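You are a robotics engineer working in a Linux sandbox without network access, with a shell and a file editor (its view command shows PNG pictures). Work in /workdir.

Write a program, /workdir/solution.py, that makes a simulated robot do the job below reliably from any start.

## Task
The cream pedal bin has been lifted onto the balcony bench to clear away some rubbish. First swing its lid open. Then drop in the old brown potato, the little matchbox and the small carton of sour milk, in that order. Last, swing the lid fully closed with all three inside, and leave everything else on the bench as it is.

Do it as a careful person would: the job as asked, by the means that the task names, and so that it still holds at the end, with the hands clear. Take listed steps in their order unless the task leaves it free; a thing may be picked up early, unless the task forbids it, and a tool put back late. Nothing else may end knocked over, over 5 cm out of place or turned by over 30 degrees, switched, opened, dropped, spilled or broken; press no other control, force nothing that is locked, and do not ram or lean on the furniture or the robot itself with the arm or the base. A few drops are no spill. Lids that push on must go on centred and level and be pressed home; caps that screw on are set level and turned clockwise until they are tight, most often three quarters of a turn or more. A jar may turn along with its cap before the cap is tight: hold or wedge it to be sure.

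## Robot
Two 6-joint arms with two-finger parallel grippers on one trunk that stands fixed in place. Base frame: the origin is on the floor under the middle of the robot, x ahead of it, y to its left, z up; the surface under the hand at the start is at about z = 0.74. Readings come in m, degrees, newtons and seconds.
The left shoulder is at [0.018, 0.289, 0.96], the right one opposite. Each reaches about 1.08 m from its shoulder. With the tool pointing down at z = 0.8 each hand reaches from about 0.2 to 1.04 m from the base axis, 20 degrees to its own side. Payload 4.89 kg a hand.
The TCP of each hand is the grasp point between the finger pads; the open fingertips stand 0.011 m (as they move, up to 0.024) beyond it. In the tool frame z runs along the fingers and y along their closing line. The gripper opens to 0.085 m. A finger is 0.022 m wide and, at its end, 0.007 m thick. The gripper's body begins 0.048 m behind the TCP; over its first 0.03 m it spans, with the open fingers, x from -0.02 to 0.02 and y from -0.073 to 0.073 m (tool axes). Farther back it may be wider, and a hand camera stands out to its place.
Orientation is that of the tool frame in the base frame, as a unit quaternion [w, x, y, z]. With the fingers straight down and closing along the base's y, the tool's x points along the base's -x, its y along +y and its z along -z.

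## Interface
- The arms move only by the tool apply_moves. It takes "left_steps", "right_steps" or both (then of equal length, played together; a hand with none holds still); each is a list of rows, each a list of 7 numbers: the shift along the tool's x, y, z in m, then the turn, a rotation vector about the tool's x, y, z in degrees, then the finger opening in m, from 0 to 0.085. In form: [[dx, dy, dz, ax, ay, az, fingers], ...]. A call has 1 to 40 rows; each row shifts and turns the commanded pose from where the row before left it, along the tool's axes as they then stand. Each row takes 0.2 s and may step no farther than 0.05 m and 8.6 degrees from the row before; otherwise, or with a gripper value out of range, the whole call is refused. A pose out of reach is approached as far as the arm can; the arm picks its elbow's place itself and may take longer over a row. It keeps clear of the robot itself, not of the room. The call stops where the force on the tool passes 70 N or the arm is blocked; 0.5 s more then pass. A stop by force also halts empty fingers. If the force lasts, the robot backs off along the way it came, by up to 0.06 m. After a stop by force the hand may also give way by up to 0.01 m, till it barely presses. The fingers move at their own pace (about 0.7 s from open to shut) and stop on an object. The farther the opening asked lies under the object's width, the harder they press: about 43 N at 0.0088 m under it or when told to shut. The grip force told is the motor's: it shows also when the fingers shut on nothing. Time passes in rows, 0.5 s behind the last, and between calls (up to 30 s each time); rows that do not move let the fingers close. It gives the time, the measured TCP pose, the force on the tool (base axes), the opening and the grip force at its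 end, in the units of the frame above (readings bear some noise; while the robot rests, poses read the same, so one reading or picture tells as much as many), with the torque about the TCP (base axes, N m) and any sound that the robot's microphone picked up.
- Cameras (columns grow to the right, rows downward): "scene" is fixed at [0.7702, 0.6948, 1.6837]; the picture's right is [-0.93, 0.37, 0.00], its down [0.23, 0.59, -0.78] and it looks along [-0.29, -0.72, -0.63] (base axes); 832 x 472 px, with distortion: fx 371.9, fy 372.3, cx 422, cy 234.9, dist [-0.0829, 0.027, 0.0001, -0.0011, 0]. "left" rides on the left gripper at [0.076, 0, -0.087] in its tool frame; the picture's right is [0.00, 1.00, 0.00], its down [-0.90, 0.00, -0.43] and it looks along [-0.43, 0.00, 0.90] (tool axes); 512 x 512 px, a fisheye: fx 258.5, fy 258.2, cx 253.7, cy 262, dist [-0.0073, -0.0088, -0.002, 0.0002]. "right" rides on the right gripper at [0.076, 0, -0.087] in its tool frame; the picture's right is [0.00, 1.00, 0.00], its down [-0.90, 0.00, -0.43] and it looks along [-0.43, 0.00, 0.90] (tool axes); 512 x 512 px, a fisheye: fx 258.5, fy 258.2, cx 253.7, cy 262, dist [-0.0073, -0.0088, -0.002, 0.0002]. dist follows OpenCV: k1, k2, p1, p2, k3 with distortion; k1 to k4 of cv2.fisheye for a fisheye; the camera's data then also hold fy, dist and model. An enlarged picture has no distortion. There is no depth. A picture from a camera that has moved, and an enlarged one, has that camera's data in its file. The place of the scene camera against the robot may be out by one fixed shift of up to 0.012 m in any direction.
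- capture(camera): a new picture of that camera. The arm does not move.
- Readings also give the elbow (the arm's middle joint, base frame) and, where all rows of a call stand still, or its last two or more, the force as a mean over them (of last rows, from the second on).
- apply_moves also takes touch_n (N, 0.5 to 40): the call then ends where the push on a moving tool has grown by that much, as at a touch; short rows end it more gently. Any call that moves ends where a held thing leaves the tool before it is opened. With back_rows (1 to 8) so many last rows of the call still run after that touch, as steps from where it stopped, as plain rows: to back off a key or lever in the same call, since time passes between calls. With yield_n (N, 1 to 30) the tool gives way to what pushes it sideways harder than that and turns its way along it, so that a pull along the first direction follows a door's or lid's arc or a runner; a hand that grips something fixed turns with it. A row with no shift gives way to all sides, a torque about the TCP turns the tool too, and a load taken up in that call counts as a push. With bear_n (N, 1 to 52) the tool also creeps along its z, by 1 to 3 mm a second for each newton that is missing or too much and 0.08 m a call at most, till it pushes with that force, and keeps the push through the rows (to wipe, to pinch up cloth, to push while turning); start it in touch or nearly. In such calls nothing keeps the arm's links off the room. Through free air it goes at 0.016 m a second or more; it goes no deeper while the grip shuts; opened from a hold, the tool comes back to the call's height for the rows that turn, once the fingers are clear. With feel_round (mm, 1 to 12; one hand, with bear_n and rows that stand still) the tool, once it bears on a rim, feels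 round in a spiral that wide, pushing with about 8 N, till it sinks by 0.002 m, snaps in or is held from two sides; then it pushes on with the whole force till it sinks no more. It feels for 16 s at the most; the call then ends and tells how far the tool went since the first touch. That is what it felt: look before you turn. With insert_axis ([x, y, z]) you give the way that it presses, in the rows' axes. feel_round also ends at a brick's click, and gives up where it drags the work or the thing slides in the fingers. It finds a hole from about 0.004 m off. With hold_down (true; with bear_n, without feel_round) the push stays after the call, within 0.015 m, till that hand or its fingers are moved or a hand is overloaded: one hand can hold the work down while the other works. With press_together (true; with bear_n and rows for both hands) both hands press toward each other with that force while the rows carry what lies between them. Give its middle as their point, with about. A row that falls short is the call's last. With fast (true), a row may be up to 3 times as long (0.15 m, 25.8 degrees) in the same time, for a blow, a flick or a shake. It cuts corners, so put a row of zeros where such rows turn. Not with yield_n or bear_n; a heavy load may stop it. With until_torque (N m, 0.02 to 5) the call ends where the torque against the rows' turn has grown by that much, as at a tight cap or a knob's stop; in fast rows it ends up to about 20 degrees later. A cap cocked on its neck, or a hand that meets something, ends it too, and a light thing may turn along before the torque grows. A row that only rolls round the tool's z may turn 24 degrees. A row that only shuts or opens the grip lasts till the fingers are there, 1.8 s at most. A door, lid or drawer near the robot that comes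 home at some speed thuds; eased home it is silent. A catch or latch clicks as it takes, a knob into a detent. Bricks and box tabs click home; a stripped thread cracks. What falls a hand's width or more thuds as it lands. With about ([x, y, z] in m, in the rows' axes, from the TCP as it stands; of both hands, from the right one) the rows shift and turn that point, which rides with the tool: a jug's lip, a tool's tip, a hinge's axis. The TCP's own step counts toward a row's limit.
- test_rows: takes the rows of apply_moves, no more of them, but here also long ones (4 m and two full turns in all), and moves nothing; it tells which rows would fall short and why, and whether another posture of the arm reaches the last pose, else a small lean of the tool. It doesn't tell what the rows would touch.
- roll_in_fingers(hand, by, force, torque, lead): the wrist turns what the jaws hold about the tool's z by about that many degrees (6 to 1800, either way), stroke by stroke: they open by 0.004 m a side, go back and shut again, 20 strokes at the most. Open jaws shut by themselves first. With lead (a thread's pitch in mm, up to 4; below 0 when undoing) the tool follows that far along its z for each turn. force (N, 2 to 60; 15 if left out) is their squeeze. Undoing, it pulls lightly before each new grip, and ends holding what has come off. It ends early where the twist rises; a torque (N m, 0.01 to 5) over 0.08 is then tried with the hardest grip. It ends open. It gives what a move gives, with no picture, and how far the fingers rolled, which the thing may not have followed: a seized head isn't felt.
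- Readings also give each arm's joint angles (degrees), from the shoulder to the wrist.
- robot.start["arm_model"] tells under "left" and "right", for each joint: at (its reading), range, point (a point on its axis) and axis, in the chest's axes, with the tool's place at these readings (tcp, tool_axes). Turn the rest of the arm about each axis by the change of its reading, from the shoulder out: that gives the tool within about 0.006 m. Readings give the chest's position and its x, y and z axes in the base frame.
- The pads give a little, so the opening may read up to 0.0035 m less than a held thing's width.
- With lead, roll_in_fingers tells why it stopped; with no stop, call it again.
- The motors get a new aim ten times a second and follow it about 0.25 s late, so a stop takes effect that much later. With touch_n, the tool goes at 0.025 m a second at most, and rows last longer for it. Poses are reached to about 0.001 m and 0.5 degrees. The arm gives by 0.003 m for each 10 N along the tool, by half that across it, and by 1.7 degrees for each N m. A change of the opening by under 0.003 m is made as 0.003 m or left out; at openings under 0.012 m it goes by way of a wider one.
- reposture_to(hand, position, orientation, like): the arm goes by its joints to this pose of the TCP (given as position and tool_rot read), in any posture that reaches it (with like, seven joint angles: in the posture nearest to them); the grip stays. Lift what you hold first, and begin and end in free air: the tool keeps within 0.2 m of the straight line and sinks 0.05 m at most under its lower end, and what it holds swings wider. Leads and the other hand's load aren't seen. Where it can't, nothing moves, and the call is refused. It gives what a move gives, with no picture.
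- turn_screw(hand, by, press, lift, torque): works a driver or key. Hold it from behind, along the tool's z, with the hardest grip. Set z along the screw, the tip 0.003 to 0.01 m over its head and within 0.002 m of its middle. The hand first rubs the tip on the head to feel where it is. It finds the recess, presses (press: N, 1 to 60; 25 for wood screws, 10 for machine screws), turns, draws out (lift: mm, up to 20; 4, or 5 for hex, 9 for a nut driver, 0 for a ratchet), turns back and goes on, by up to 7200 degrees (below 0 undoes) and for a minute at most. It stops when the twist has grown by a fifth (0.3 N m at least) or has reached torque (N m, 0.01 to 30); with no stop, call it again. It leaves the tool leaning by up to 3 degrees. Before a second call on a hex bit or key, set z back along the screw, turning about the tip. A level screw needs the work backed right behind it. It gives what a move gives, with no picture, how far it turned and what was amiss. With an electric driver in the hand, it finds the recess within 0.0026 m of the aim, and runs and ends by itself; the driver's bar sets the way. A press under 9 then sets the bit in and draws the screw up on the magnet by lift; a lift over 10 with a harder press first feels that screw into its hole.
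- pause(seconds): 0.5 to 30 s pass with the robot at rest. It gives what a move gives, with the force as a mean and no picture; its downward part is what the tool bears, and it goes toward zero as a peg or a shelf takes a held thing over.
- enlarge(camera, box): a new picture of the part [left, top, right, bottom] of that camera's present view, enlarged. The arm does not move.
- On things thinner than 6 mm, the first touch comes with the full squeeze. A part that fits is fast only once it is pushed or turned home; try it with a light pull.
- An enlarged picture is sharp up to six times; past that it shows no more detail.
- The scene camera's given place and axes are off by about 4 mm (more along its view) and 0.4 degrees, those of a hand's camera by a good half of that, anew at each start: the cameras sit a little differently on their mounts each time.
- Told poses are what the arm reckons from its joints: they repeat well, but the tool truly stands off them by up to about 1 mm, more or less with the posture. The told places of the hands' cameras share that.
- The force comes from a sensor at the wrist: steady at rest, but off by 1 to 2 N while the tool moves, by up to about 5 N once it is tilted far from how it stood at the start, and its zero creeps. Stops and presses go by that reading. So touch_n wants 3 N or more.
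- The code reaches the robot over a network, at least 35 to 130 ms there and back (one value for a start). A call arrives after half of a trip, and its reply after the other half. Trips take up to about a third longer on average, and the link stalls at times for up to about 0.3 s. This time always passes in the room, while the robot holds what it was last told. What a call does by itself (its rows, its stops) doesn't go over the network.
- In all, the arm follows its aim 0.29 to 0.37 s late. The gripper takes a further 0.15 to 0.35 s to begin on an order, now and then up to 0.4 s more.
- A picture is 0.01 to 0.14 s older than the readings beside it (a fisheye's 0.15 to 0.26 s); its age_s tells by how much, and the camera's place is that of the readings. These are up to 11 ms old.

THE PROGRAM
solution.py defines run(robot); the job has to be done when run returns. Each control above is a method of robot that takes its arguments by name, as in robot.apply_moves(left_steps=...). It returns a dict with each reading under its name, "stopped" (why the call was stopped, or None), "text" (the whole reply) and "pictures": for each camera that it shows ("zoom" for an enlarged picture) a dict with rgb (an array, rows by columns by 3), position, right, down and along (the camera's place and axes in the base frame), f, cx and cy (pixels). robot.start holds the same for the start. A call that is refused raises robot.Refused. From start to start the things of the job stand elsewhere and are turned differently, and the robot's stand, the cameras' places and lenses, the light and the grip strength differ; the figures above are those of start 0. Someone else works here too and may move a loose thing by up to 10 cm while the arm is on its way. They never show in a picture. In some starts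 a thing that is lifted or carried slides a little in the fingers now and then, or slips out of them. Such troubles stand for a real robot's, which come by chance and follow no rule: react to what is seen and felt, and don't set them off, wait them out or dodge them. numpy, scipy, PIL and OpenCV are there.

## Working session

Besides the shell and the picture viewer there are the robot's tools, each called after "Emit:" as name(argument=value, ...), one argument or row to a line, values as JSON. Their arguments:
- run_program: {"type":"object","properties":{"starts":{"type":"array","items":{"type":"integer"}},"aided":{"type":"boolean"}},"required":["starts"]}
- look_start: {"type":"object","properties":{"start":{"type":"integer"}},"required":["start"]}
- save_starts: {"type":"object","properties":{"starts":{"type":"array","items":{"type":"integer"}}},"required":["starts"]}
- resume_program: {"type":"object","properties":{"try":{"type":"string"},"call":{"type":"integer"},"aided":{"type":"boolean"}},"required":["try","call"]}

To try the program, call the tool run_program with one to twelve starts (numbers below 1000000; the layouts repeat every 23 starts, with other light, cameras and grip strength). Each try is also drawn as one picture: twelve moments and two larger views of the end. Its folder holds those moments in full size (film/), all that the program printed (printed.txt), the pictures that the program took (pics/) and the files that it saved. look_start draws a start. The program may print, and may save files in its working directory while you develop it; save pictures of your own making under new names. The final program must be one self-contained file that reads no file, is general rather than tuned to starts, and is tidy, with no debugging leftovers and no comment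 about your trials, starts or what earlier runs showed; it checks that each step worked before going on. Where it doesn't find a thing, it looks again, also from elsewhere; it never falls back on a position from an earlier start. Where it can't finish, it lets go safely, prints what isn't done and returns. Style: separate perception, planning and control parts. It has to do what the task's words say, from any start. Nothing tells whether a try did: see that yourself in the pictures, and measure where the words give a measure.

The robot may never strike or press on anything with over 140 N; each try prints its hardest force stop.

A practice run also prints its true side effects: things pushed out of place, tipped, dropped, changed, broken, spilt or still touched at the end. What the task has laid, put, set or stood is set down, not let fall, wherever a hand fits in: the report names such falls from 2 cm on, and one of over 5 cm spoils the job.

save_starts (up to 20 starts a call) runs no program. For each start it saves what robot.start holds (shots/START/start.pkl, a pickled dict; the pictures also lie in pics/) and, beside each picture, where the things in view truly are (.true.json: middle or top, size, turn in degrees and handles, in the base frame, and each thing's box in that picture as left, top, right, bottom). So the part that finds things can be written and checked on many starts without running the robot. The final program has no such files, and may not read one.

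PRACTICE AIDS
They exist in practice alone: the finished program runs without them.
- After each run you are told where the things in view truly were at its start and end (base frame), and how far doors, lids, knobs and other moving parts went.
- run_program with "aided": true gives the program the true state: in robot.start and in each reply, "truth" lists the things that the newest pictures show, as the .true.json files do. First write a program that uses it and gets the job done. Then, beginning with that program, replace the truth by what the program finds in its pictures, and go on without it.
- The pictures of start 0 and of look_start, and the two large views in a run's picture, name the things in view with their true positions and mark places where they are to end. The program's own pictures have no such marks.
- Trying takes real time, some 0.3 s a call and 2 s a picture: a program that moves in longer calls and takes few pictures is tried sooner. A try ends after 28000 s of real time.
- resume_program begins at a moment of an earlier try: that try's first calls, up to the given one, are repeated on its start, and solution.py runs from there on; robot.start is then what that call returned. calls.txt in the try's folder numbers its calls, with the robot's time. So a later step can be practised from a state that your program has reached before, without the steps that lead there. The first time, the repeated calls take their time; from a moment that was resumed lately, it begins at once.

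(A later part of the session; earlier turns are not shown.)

```bash
cd /workdir && ls && cat build.sh && wc -l src/*.py && cat src/p0_head.py
```

```text
__pycache__
base.py
build.sh
cam.py
data.py
lib.py
m1.py
mock.py
mont.py
pics
pole.py
runs
shots
solution.py
src
start0
t1.py
t10.py
t11.py
t12.py
t13.py
t14.py
t2.py
t3.py
t4.py
t5.py
t6.py
t7.py
t8.py
t9.py
t_plan.py
tab.py
view
#!/bin/bash
cd /workdir
cat src/p0_head.py src/p1_see.py <(echo; echo) src/p2_plan.py <(echo; echo) src/p3_hand.py src/p4_job.py > solution.py
[ "$1" = dbg ] && cat src/dbg.py >> solution.py
python3 -m py_compile solution.py && wc -l solution.py
   50 src/dbg.py
   49 src/dev1.py
   25 src/dev2.py
    1 src/edges.py
  146 src/p0_head.py
  407 src/p1_see.py
  454 src/p2_plan.py
  114 src/p3_hand.py
  195 src/p4_job.py
 1441 total
"""Open the pedal bin, drop in the potato, the matchbox and the milk carton, and shut it again.

Perception finds the bench, the bin and the rubbish in the cameras' pictures.
Planning turns that into collision-free arm paths, grasps and lid swings.
Control plays the plans and checks every step before the next one begins.
"""
import heapq
import itertools
from dataclasses import dataclass, replace
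from functools import cached_property, reduce

import cv2
import numpy as np
from scipy import ndimage, optimize
from scipy.spatial import ConvexHull
from scipy.spatial.transform import Rotation

# ======================================================================================
# Dimensions (m, degrees) and small geometry helpers
# ======================================================================================

BENCH_Z = 0.74
BENCH_DEPTH = 0.60
WALL_BEHIND_EDGE = 0.622        # the room's fixtures, measured from the bench's front edge
WINDOW_BEHIND_EDGE = 0.665
SILL_Z = 1.16
POLE_BEHIND_EDGE = 0.374        # the laundry pole runs along the bench, overhead
POLE_Z = 1.62
HANGER_FROM_Y = 0.76            # a peg ring hangs from it beyond the bench's left end
HANGER_Z = 1.25

BIN_RADIUS = 0.125
BIN_INNER_RADIUS = 0.115
RIM_Z = BENCH_Z + 0.345
HINGE_Z = RIM_Z + 0.004
LID_RADIUS = 0.126
LID_HEIGHT = 0.033
LID_OPEN = 94.0
TAB_REACH = 0.145               # from the lid's middle to the tab's outer edge
TAB_HALF_WIDTH = 0.036
TAB_ABOVE_HINGE = 0.002

JAWS_OPEN = 0.085

X, Y, Z = np.eye(3)


class Trouble(Exception):
    """A step could not be planned or did not work."""


def unit(v):
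    v = np.asarray(v, float)
    return v / np.linalg.norm(v, axis=-1, keepdims=True)


def heading(degrees):
    """Level unit vector(s) at that angle from the base's x."""
    a = np.radians(degrees)
    return np.stack([np.cos(a), np.sin(a), np.zeros_like(a)], -1)


def turn(axis, degrees):
    return Rotation.from_rotvec(np.asarray(axis, float) * np.radians(degrees)).as_matrix()


def tool_axes(along, camera_side):
    """Tool frame(s) with the fingers pointing `along` and the camera toward `camera_side`."""
    z = unit(along)
    x = unit(camera_side - z * np.sum(camera_side * z, -1, keepdims=True))
    x, z = np.broadcast_arrays(x, z)
    return np.stack([x, np.cross(z, x), z], -1)


def angle_between(rot_a, rot_b):
    cosine = (np.sum(rot_a * rot_b, axis=(-2, -1)) - 1) / 2
    return np.degrees(np.arccos(np.clip(cosine, -1, 1)))


@dataclass
class Bin:
    """The pedal bin: its axis, the direction of tab and pedal, and the lid's angle."""
    x: float
    y: float
    facing: float
    lid: float = 0.0

    @property
    def foot(self):
        return np.array([self.x, self.y, BENCH_Z])

    @property
    def hinge(self):
        return np.array([self.x, self.y, HINGE_Z]) - LID_RADIUS * heading(self.facing)

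    def lid_axes(self, angle=None):
        """Columns: from the hinge to the tab, along the hinge, out of the lid's top."""
        a = np.radians(self.lid if angle is None else angle)[..., None]
        front = heading(self.facing)
        out, up = front * np.cos(a) + Z * np.sin(a), Z * np.cos(a) - front * np.sin(a)
        return np.stack([out, np.cross(up, out), up], -1)



@dataclass(frozen=True)
class Kind:
    """One piece of rubbish: its shape and how it may be gripped."""
    name: str
    rests: tuple                # length, width and height in each way that it can lie; the usual one first
    rounded: bool
    squeeze: float              # how far under its width the jaws are told to shut


POTATO = Kind("potato", ((0.083, 0.058, 0.053),), True, 0.012)
MATCHBOX = Kind("matchbox", ((0.055, 0.036, 0.016), (0.055, 0.016, 0.036), (0.036, 0.016, 0.055)), False, 0.004)
CARTON = Kind("milk carton", ((0.06, 0.04, 0.11), (0.11, 0.06, 0.04), (0.11, 0.04, 0.06)), False, 0.004)
RUBBISH = (POTATO, MATCHBOX, CARTON)


@dataclass
class Item:
    """A piece of rubbish as it lies; `yaw` is the direction of its length."""
    kind: Kind
    centre: np.ndarray
    yaw: float
    size: tuple
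    match: float = 0.0

    @property
    def outline(self):
        """Points whose convex hull is the item."""
        points = np.array(list(itertools.product((-1, 1), repeat=3)), float)
        if self.kind.rounded:
            points = unit([p for p in itertools.product((-1, -0.4, 0, 0.4, 1), repeat=3) if 1 in np.abs(p)])
        return self.centre + (points * self.size / 2) @ turn(Z, self.yaw).T

    def lies_like(self, other):
        turned = abs((self.yaw - other.yaw + 90) % 180 - 90)
        return (self.size == other.size and np.linalg.norm(self.centre - other.centre) < 0.007
                and turned < (12 if self.kind.rounded else 7))

    def beside(self, points):
        """Level distance of points from the item's footprint."""
        over = np.abs((points - self.centre) @ turn(Z, self.yaw)) - np.array(self.size) / 2
        return np.linalg.norm(np.maximum(over[..., :2], 0), axis=-1)
```

```bash
cd /workdir && cat src/p1_see.py
```

```text
# ======================================================================================
# Perception: the bench, the bin, the rubbish and the clutter in the hand cameras' pictures
# ======================================================================================

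def ramp(value, low, high):
    """0 at `low`, 1 at `high`, linear in between."""
    return np.clip((value - low) / (high - low), 0, 1)


def level_grid(xs, ys, z):
    return np.stack(np.broadcast_arrays(xs[:, None], ys[None, :], z), -1)


class View:
    """A fisheye picture. Colours are kept as ln(R/G), ln(G/B) and ln(G), less those of the bench's wood."""

    FIELD = 276                 # px from the centre within which the lens gives a usable picture

    def __init__(self, picture, robot_spheres):
        self.eye = np.array(picture["position"], float)
        self.axes = np.array([picture[name] for name in ("right", "down", "along")], float)
        self.centre = np.array([picture["cx"], picture["cy"]])
        self.focal = np.array([picture["f"], picture["fy"]])
        self.lens = np.r_[picture["dist"][::-1], 1.0]
        rgb = np.asarray(picture["rgb"], np.float32)
        self.grey = cv2.GaussianBlur(rgb.mean(-1), (0, 0), 0.8)
        red, green, blue = np.moveaxis(np.log(cv2.GaussianBlur(rgb, (0, 0), 1.0) + 3), -1, 0)
        colour = np.stack([red - green, green - blue, green], -1)
        self.usable = self._not_robot(*robot_spheres)
        self.wood_colour = self._commonest_brown(colour[self.usable > 0])
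        self.colour = colour - self.wood_colour

    def _rays(self, pixels):
        offset = (pixels - self.centre) / self.focal
        bent = angle = np.linalg.norm(offset, axis=-1, keepdims=True) + 1e-9
        for _ in range(4):
            angle = bent / np.polyval(self.lens, angle ** 2)
        return np.concatenate([offset / bent * np.sin(angle), np.cos(angle)], -1) @ self.axes

    def _not_robot(self, centres, radii):
        rows, columns = self.grey.shape
        pixels = np.stack(np.meshgrid(np.arange(1.5, columns, 4), np.arange(1.5, rows, 4)), -1)
        offsets = centres - self.eye
        distance = np.linalg.norm(offsets, axis=1)
        apart = distance > radii + 0.004
        grazing = np.sqrt(distance[apart] ** 2 - radii[apart] ** 2)
        hidden = (self._rays(pixels) @ offsets[apart].T > grazing).any(-1)
        hidden = ndimage.binary_dilation(ndimage.binary_closing(hidden, iterations=2) | hidden)
        usable = ~hidden & (np.linalg.norm(pixels - self.centre, axis=-1) < self.FIELD)
        return cv2.resize(usable.astype(np.float32), (columns, rows), interpolation=cv2.INTER_NEAREST)

    @staticmethod
    def _commonest_brown(colours):
        guess = np.array([0.28, 0.32])
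        for reach in (0.15, 0.08, 0.06, 0.06):
            near = colours[np.linalg.norm(colours[:, :2] - guess, axis=1) < reach]
            if len(near) == 0:
                return np.r_[guess, 4.4].astype(np.float32)
            guess = np.median(near[:, :2], axis=0)
        return np.median(near, axis=0)

    def project(self, points):
        local = (points - self.eye) @ self.axes.T
        across = np.hypot(local[..., :1], local[..., 1:2]) + 1e-9
        angle = np.minimum(np.arctan2(across, local[..., 2:]), 1.5)
        return self.centre + self.focal * local[..., :2] / across * angle * np.polyval(self.lens, angle ** 2)

    def sample(self, image, points):
        """The image's values where the points (at least two axes of them) appear."""
        pixels = self.project(points).astype(np.float32)
        values = cv2.remap(image, pixels.reshape(-1, *pixels.shape[-2:]), None, cv2.INTER_LINEAR)
        return values.reshape(points.shape[:-1] + image.shape[2:])

    @cached_property
    def wood(self):
        """1 where the bench's top shows, 0 elsewhere."""
        redder, yellower, lighter = np.moveaxis(self.colour, -1, 0)
        return (ramp(np.abs(yellower - 1.3 * redder), 0.13, 0.07) * ramp(np.abs(redder), 0.17, 0.11)
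                * ramp(np.abs(lighter + 0.2), 1.1, 0.8))

    @cached_property
    def pale(self):
        """1 where something light and colourless shows, such as the bin."""
        redder, _, lighter = np.moveaxis(self.colour, -1, 0)
        return ramp(redder, -0.10, -0.16) * ramp(redder, -0.48, -0.40) * ramp(lighter, -0.3, 0.1)


def find_bench_edge(views):
    """x of the bench's front edge, told from where the wood ends toward the wall."""
    xs = np.arange(0.0, 1.3, 0.002)
    grid = level_grid(xs, np.arange(-0.65, 0.65, 0.01), BENCH_Z)
    seen = sum(view.sample(view.usable, grid) for view in views).sum(1)
    wood = sum(view.sample(view.wood * view.usable, grid) for view in views).sum(1) / (seen + 1)
    depth = round(BENCH_DEPTH / 0.002)
    back = np.arange(depth, len(xs) - 30)
    total = np.cumsum(wood)
    whole = (total[back] - total[back - depth]) / depth
    ending = (2 * total[back] - total[back - 30] - total[back + 30]) / 30
    best = np.argmax(whole + ending)
    if whole[best] < 0.3 or ending[best] < 0.2:
        return None
    return xs[back[best]] - BENCH_DEPTH


def spot_bin(views, edge):
    """Rough x, y of the shut bin's axis: where its foot, body and lid all fit the pictures."""
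    step = 0.005
    xs, ys = edge + np.arange(-0.1, BENCH_DEPTH + 0.1, step), np.arange(-0.8, 0.8, step)
    radius = np.hypot(*np.mgrid[-30:31, -30:31]) * step
    disc, ring = radius < BIN_RADIUS - 0.003, np.abs(radius - BIN_RADIUS - 0.013) < 0.01

    def share(image_of, z, shape):
        grid, kernel = level_grid(xs, ys, z), shape.astype(np.float32) / shape.sum()
        found = sum(view.sample(image_of(view) * view.usable, grid) for view in views)
        seen = sum(view.sample(view.usable, grid) for view in views)
        return cv2.filter2D(found, -1, kernel) / (cv2.filter2D(seen, -1, kernel) + 0.02)

    def bright(view):
        return view.pale * ramp(view.colour[..., 2], 0.6, 1.0)

    score = (share(lambda view: 1 - view.wood, BENCH_Z, disc) + share(lambda view: view.wood, BENCH_Z, ring)
             + share(lambda view: view.pale, (BENCH_Z + RIM_Z) / 2, disc) + share(bright, RIM_Z + 0.02, disc))
    score[np.abs(xs - edge - BENCH_DEPTH / 2) > BENCH_DEPTH / 2 - 0.1] = 0
    i, j = np.unravel_index(np.argmax(score), score.shape)
    return (xs[i], ys[j]) if score[i, j] > 2.2 else None


def fit_mouth(view, guess):
    """The round top of the bin, from above: the light lid or, with that open, the dark mouth.

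    Returns whether it is the lid, its middle, and its apparent radius as a share of the true one; or None.
    """
    offsets = np.arange(-0.3, 0.301, 0.005)
    grid = level_grid(guess.x + offsets, guess.y + offsets, RIM_Z)
    radius = np.hypot(*np.mgrid[-32:33, -32:33]) * 0.005
    disc, ring = np.float32(radius < BIN_INNER_RADIUS), np.float32(np.abs(radius - BIN_RADIUS - 0.015) < 0.01)
    seen = view.sample(view.usable, grid)
    light = view.sample(view.colour[..., 2], grid) * seen
    contrast = cv2.matchTemplate(light, disc / disc.sum() - ring / ring.sum(), cv2.TM_CCORR)
    i, j = np.unravel_index(np.argmax(np.abs(contrast)), contrast.shape)
    is_lid = contrast[i, j] > 0
    true_radius, z = (LID_RADIUS, HINGE_Z + 0.005) if is_lid else (BIN_INNER_RADIUS + 0.003, RIM_Z)
    circle = np.r_[grid[32 + i, 32 + j, :2], true_radius]
    outward = heading(np.arange(0, 360, 3.0))
    for reach in (0.014, 0.004):
        points = np.r_[circle[:2], z] + outward[:, None] * (circle[2] + np.arange(-reach, reach, 0.0005))[:, None]
        slope = ndimage.gaussian_filter1d(view.sample(view.colour[..., 2], points), 1.5, axis=1, order=1)
        slope *= -1 if is_lid else 1
        clear = (view.sample(view.usable, points).min(1) > 0.5) & (slope.max(1) > 0.015)
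        if clear.mean() < 0.4:
            return None
        outline = points[np.arange(len(points)), slope.argmax(1)][clear, :2]
        fit = optimize.least_squares(lambda c: np.linalg.norm(outline - c[:2], axis=1) - c[2], circle,
                                     loss="cauchy", f_scale=0.0006)
        circle = fit.x
    if np.sum(np.abs(fit.fun) < 0.0012) < 0.45 * len(outward) or abs(circle[2] - true_radius) > 0.008:
        return None
    return is_lid, np.r_[circle[:2], z], circle[2] / true_radius


def edge_contrast(view, inside, outside):
    """The colours at the inner points, and how clearly (0 to 1) and whether each pair of points is seen to differ."""
    colours = [view.sample(view.colour, points) for points in (inside, outside)]
    seen = view.sample(view.usable, outside) * view.sample(view.usable, inside)
    return colours[0], np.tanh(np.linalg.norm((colours[1] - colours[0]) * (2, 2, 1), axis=-1) / 0.25) * seen, seen


def find_tab(views, x, y):
    """Direction of the shut lid's tab, an evenly grey plate beside the lid; None if there is no clear one."""
    facings = np.arange(0.0, 360.0)
    front, side = heading(facings)[:, None], heading(facings + 90)[:, None]
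    outline = np.array([(TAB_REACH, v, 1, 0) for v in np.linspace(-0.026, 0.026, 12)]
                       + [(u, s * (TAB_HALF_WIDTH - 0.17 * (u - 0.13)), 0, s)
                          for s in (-1, 1) for u in np.linspace(0.127, 0.139, 4)])
    inside, outside = ((x, y, HINGE_Z + 0.005) + front * spots[:, :1] + side * spots[:, 1:]
                       for spots in (outline[:, :2] + step * outline[:, 2:] for step in (-0.003, 0.003)))
    score, weight = 0.0, 0.2
    for view in views:
        colour, contrast, seen = edge_contrast(view, inside, outside)
        plate = np.median(colour, axis=1, keepdims=True)
        even = ramp(np.linalg.norm((colour - plate) * (2, 2, 1), axis=-1), 0.5, 0.1)
        grey = ramp(np.abs(plate[..., 0] + 0.32), 0.22, 0.14)
        score, weight = score + np.mean(even * grey * contrast, axis=1), weight + seen.mean(1)
    score = ndimage.gaussian_filter1d(score / weight, 1.0, mode="wrap")
    best = np.argmax(score)
    next_best = score[np.abs((facings - facings[best] + 180) % 360 - 180) > 25].max()
    return Bin(x, y, facings[best]) if score[best] > max(0.4, next_best + 0.08) else None


def find_open_lid(views, x, y):
    """The open bin whose lid's outline fits the views best; None if none fits."""
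    angles = np.arange(82.0, LID_OPEN + 1.5)
    round_lid = heading(np.arange(0, 360, 4.0))

    def fit(facing):
        candidate = Bin(x, y, facing)
        axes = candidate.lid_axes(angles)
        inside, outside = (candidate.hinge + (LID_RADIUS * X + (LID_RADIUS + step) * round_lid - 0.002 * Z)
                           @ np.swapaxes(axes, 1, 2) for step in (-0.004, 0.004))
        score, weight = 0.0, 5.0
        for view in views:
            colour, contrast, seen = edge_contrast(view, inside, outside)
            cream = ramp(np.abs(colour[..., 0] + 0.22), 0.2, 0.12) * ramp(colour[..., 2], -0.5, -0.1)
            score, weight = score + np.sum(cream * contrast, axis=1), weight + seen.sum(1)
        return np.max(score / weight), facing, angles[np.argmax(score / weight)]

    _, roughly, _ = max(map(fit, np.arange(0.0, 360.0, 2.0)))
    score, facing, angle = max(map(fit, roughly + np.arange(-2.0, 2.1, 0.5)))
    print("    lid fit %.2f" % score)
    return Bin(x, y, facing, min(angle, LID_OPEN)) if score > 0.4 else None


def fit_bin(top_views, side_views, guess):
    """The bin, shut or open, from views from above; None if it isn't seen clearly."""
    fits = [(view, *fit) for view in top_views if (fit := fit_mouth(view, guess))]
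    if not fits or len({is_lid for _, is_lid, _, _ in fits}) > 1:
        return None
    middle = np.mean([centre for _, _, centre, _ in fits], axis=0)
    if any(np.linalg.norm(centre - middle) > 0.01 for _, _, centre, _ in fits):
        return None
    for view, _, centre, scale in fits:
        view.eye = middle + (view.eye - centre) / scale         # takes out the camera's own error
    views = [view for view, *_ in fits]
    if fits[0][1]:
        return find_tab(3 * views + list(side_views), *middle[:2])
    return find_open_lid(views, *middle[:2])


def bin_contents(view, pedal_bin):
    """A plan of the open bin's floor: how many times lighter than the bare floor each spot is."""
    offsets = np.arange(-0.11, 0.111, 0.002)
    plan = level_grid(offsets, offsets, 0.03)
    light = view.sample(cv2.GaussianBlur(view.grey, (0, 0), 1.0), pedal_bin.foot + plan @ turn(Z, pedal_bin.facing).T) + 2
    floor = np.linalg.norm(plan[..., :2], axis=-1) < 0.11
    return light / np.quantile(light[floor], 0.25) * floor


def something_added(before, after):
    lighter = (after > 1.8) & (after > 1.4 * ndimage.maximum_filter(before, 5))
    print("    added %d" % ndimage.binary_opening(lighter, np.ones((3, 3))).sum())
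    return ndimage.binary_opening(lighter, np.ones((3, 3))).sum() > 60


def tint_of(kind, view):
    """1 where the picture has the colour of that piece of rubbish."""
    redder, yellower, lighter = np.moveaxis(view.colour, -1, 0)
    wood = view.wood * view.usable
    lighter = lighter - cv2.blur(lighter * wood, (61, 61)) / (cv2.blur(wood, (61, 61)) + 0.02)
    if kind is POTATO:
        tan = ramp(np.abs(redder + 0.07), 0.17, 0.12) * ramp(np.abs(yellower - 0.11), 0.22, 0.15)
        return tan * ramp(yellower - 1.3 * redder, 0.06, 0.13) * ramp(lighter, 1.1, 0.9)
    if kind is MATCHBOX:
        yellow_or_glaring = np.maximum(ramp(yellower, -0.27, -0.19), ramp(view.grey, 225, 245))
        return yellow_or_glaring * ramp(lighter, 0.15, 0.45)
    white = ramp(redder + yellower, -0.18, -0.32) * ramp(np.abs(yellower + 0.31), 0.33, 0.25)
    return white * ramp(lighter, -0.3, 0.0)


def in_sight(view, pedal_bin, points):
    """1 where the camera sees the points past the robot, the bin and its lid."""
    ray = points - view.eye
    offset = (pedal_bin.foot - view.eye)[:2]
    below_top = (RIM_Z + (0.0 if pedal_bin.lid else 0.02) - view.eye[2]) / np.minimum(ray[..., 2], -1e-6)
    nearest = np.clip(ray[..., :2] @ offset / (np.sum(ray[..., :2] ** 2, -1) + 1e-9), np.clip(below_top, 0, 1), 1)
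    clear = np.linalg.norm(nearest[..., None] * ray[..., :2] - offset, axis=-1) > BIN_RADIUS + 0.004
    out, _, up = pedal_bin.lid_axes().T
    middle = pedal_bin.hinge + LID_RADIUS * out + 0.01 * up - view.eye
    crossing = np.clip(middle @ up / (ray @ up + 1e-9), 0, 1)
    clear &= np.linalg.norm(crossing[..., None] * ray - middle, axis=-1) > LID_RADIUS + 0.01
    return view.sample(view.usable, points) * clear


def beyond_silhouette(item, eye, step, half):
    """How far each spot of the level plane through the item's middle lies outside it, as seen from `eye`."""
    ray = item.outline - eye
    flat = (eye + ray * (item.centre[2] - eye[2]) / ray[:, 2:] - item.centre)[:, :2]
    normals = heading(np.arange(0, 360, 22.5) + item.yaw)[:, :2]
    offsets = np.arange(-half, half + 1, dtype=np.float32) * step
    sides = np.c_[normals, -(flat @ normals.T).max(0)] if item.kind.rounded else ConvexHull(flat).equations
    a, b, c = sides.T.astype(np.float32)[..., None, None]
    return ((a * offsets[:, None] + c) + b * offsets).max(0)


def match_item(guess, yaws, tinted_views, pedal_bin, step, reach):
    """Move and turn the guess to where its silhouettes are filled with its colour and not ringed by it."""
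    half, shifts = int((0.75 * np.linalg.norm(guess.size) + 0.015) / step), int(reach / step)
    offsets = np.arange(-half - shifts, half + shifts + 1) * step
    grid = level_grid(guess.centre[0] + offsets, guess.centre[1] + offsets, guess.centre[2])
    score, weight = np.zeros((len(yaws), 2 * shifts + 1, 2 * shifts + 1)), 1e-6
    ranges = [np.linalg.norm(view.eye - guess.centre) for view, _ in tinted_views]
    for distance, (view, tint) in zip(ranges, tinted_views):
        seen = in_sight(view, pedal_bin, grid)
        shape = (beyond_silhouette(guess, view.eye, step, half) < 0).astype(np.float32)
        counts = (min(ranges) / distance) ** 2 * ramp(cv2.matchTemplate(seen, shape / shape.sum(), cv2.TM_CCORR), 0.6, 0.9)
        if counts.max() < 0.1:
            continue
        weight = weight + counts
        tinted = view.sample(tint, grid) * seen + 0.3 * (1 - seen)
        blur = 0.006 * float(distance)
        for k, yaw in enumerate(yaws):
            beyond = beyond_silhouette(replace(guess, yaw=yaw), view.eye, step, half)
            inside, ring = ramp(beyond, 0.001, -0.001), ramp(np.abs(beyond - blur - 0.005), 0.005, 0.003)
            score[k] += counts * cv2.matchTemplate(tinted, inside / inside.sum() - ring / ring.sum(), cv2.TM_CCORR)
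    score /= np.maximum(weight, 0.3)
    k, i, j = np.unravel_index(np.argmax(score), score.shape)
    return replace(guess, centre=grid[half + i, half + j], yaw=yaws[k], match=score[k, i, j])


def likely_places(kind, tinted_views, pedal_bin, edge, count=5):
    """x, y of the spots on the bench that look most like a lone patch of the item's colour."""
    step = 0.005
    xs, ys = edge + np.arange(-0.08, BENCH_DEPTH + 0.08, step), np.arange(-1.0, 0.8, step)
    grid = level_grid(xs, ys, BENCH_Z + kind.rests[0][2] / 2)
    width = np.mean(kind.rests[0]) / step
    score, weight = 0.0, 0.5
    for view, tint in tinted_views:
        seen = in_sight(view, pedal_bin, grid)
        tint = view.sample(tint, grid) * seen + 0.3 * (1 - seen)
        score = score + seen * (cv2.GaussianBlur(tint, (0, 0), 0.25 * width) - cv2.GaussianBlur(tint, (0, 0), 0.9 * width))
        weight = weight + seen
    score = score / weight * (np.abs(xs - edge - BENCH_DEPTH / 2) < BENCH_DEPTH / 2)[:, None]
    peaks = np.argwhere((score == ndimage.maximum_filter(score, 9)) & (score > 0.05))
    return [grid[i, j, :2] for i, j in sorted(peaks, key=lambda p: -score[tuple(p)])[:count]]


def find_item(kind, views, pedal_bin, edge):
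    """That piece of rubbish on the bench, or None if nothing matches it well."""
    tinted_views = [(view, tint_of(kind, view)) for view in views]
    found = [match_item(Item(kind, np.r_[place, BENCH_Z + size[2] / 2], 0.0, size), np.arange(0, 180, 15),
                        tinted_views, pedal_bin, 0.003, 0.025)
             for place in likely_places(kind, tinted_views, pedal_bin, edge) for size in kind.rests]
    if not found:
        return None
    best = max(found, key=lambda item: item.match + 0.08 * (item.size == kind.rests[0]))
    best = match_item(best, best.yaw + np.arange(-12, 13, 3), tinted_views, pedal_bin, 0.001, 0.005)
    return best if best.match > 0.58 else None


class Clutter:
    """Whatever stands on the bench, as the space through which no picture has shown wood.

    Round the bin too much is hidden for that, so tall things count there only where leaves are seen.
    """

    STEP = 0.01
    LOW_LAYERS = 15
    WELL_SEEN = 0.62            # to either side of the robot

    def __init__(self, edge):
        self.edge = edge
        self.corner = np.array([edge - 0.095, -1.095, BENCH_Z + 0.005])
        self.cells = self.corner + self.STEP * np.stack(np.mgrid[:74, :200, :40], -1)
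        self.empty = np.zeros(self.cells.shape[:3], bool)
        self.seen, self.leafy = np.zeros((2, *self.cells[:, :, self.LOW_LAYERS:].shape[:3]))

    def add(self, view, pedal_bin):
        wood = (cv2.medianBlur(view.wood, 3) > 0.5) * view.usable
        behind = view.eye[0] + ((self.cells[..., 0] - view.eye[0]) * (view.eye[2] - BENCH_Z)
                                / np.maximum(view.eye[2] - self.cells[..., 2], 1e-3))
        self.empty |= ((view.sample(cv2.erode(wood, np.ones((3, 3))), self.cells) > 0.9)
                       & (np.abs(behind - self.edge - BENCH_DEPTH / 2) < BENCH_DEPTH / 2))
        redder, yellower, lighter = np.moveaxis(view.colour, -1, 0)
        leaf = ((redder < -0.36) & (yellower > -0.15) & (lighter < 0.6)).astype(np.float32)
        leaf = cv2.dilate(cv2.morphologyEx(leaf, cv2.MORPH_CLOSE, np.ones((9, 9))), np.ones((5, 5)))
        high = self.cells[:, :, self.LOW_LAYERS:]
        seen = in_sight(view, pedal_bin, high)
        self.seen += seen
        self.leafy += seen * view.sample(leaf, high)

    def heights(self, pedal_bin):
        """Filled cells in each column. A thing grows from its foot upward, with little overhang."""
        x, y, _ = np.moveaxis(self.cells[:, :, 0], -1, 0)
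        beside_bin = np.hypot(x - pedal_bin.x, y - pedal_bin.y) > BIN_RADIUS + 0.015
        filled = ~self.empty & beside_bin[..., None]
        leaves = (self.leafy > 0.6 * self.seen) & (self.leafy > 1.5)
        filled[..., self.LOW_LAYERS:] &= (np.abs(y) > self.WELL_SEEN)[..., None]
        filled[..., self.LOW_LAYERS:] |= leaves
        square = np.ones((3, 3), bool)
        on_bench = np.abs(x - self.edge - BENCH_DEPTH / 2) < BENCH_DEPTH / 2 - 0.015
        layer = ndimage.binary_opening(filled[..., 0] & on_bench, square[1:, 1:])
        room = ndimage.binary_dilation(layer, square, iterations=3)
        heights = layer.astype(int)
        for k in range(1, filled.shape[2]):
            layer = ndimage.binary_dilation(layer, square) & room & filled[..., k]
            heights[layer] = k + 1
        tall = np.where(heights > self.LOW_LAYERS + 5, heights, 0)
        return np.maximum(heights, ndimage.grey_dilation(tall, footprint=np.hypot(*np.mgrid[-2:3, -2:3]) < 2.5))

    def distance_function(self, pedal_bin, standing=(), taken=(), shrink=0.0):
        """points -> distance to the clutter, with the items `standing` in it and those `taken` left out."""
        heights = self.heights(pedal_bin)
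        for item in taken:
            heights[(item.beside(self.cells[:, :, 0]) < 0.012) & (heights <= self.LOW_LAYERS)] = 0
        for item in standing:
            under = item.beside(self.cells[:, :, 0]) < 0.003
            heights[under] = np.maximum(heights[under], np.ceil(item.size[2] / self.STEP))
        free = np.arange(self.cells.shape[2] + 8) >= heights[..., None]
        field = ndimage.distance_transform_edt(free) - ndimage.distance_transform_edt(~free) + ~free

        def distance(points):
            index = (points - self.corner) / self.STEP
            inside = np.clip(index, 0, np.subtract(field.shape, 1))
            steps = ndimage.map_coordinates(field, np.moveaxis(inside, -1, 0), order=1)
            return (steps + np.linalg.norm(index - inside, axis=-1)) * self.STEP + shrink

        return distance
```

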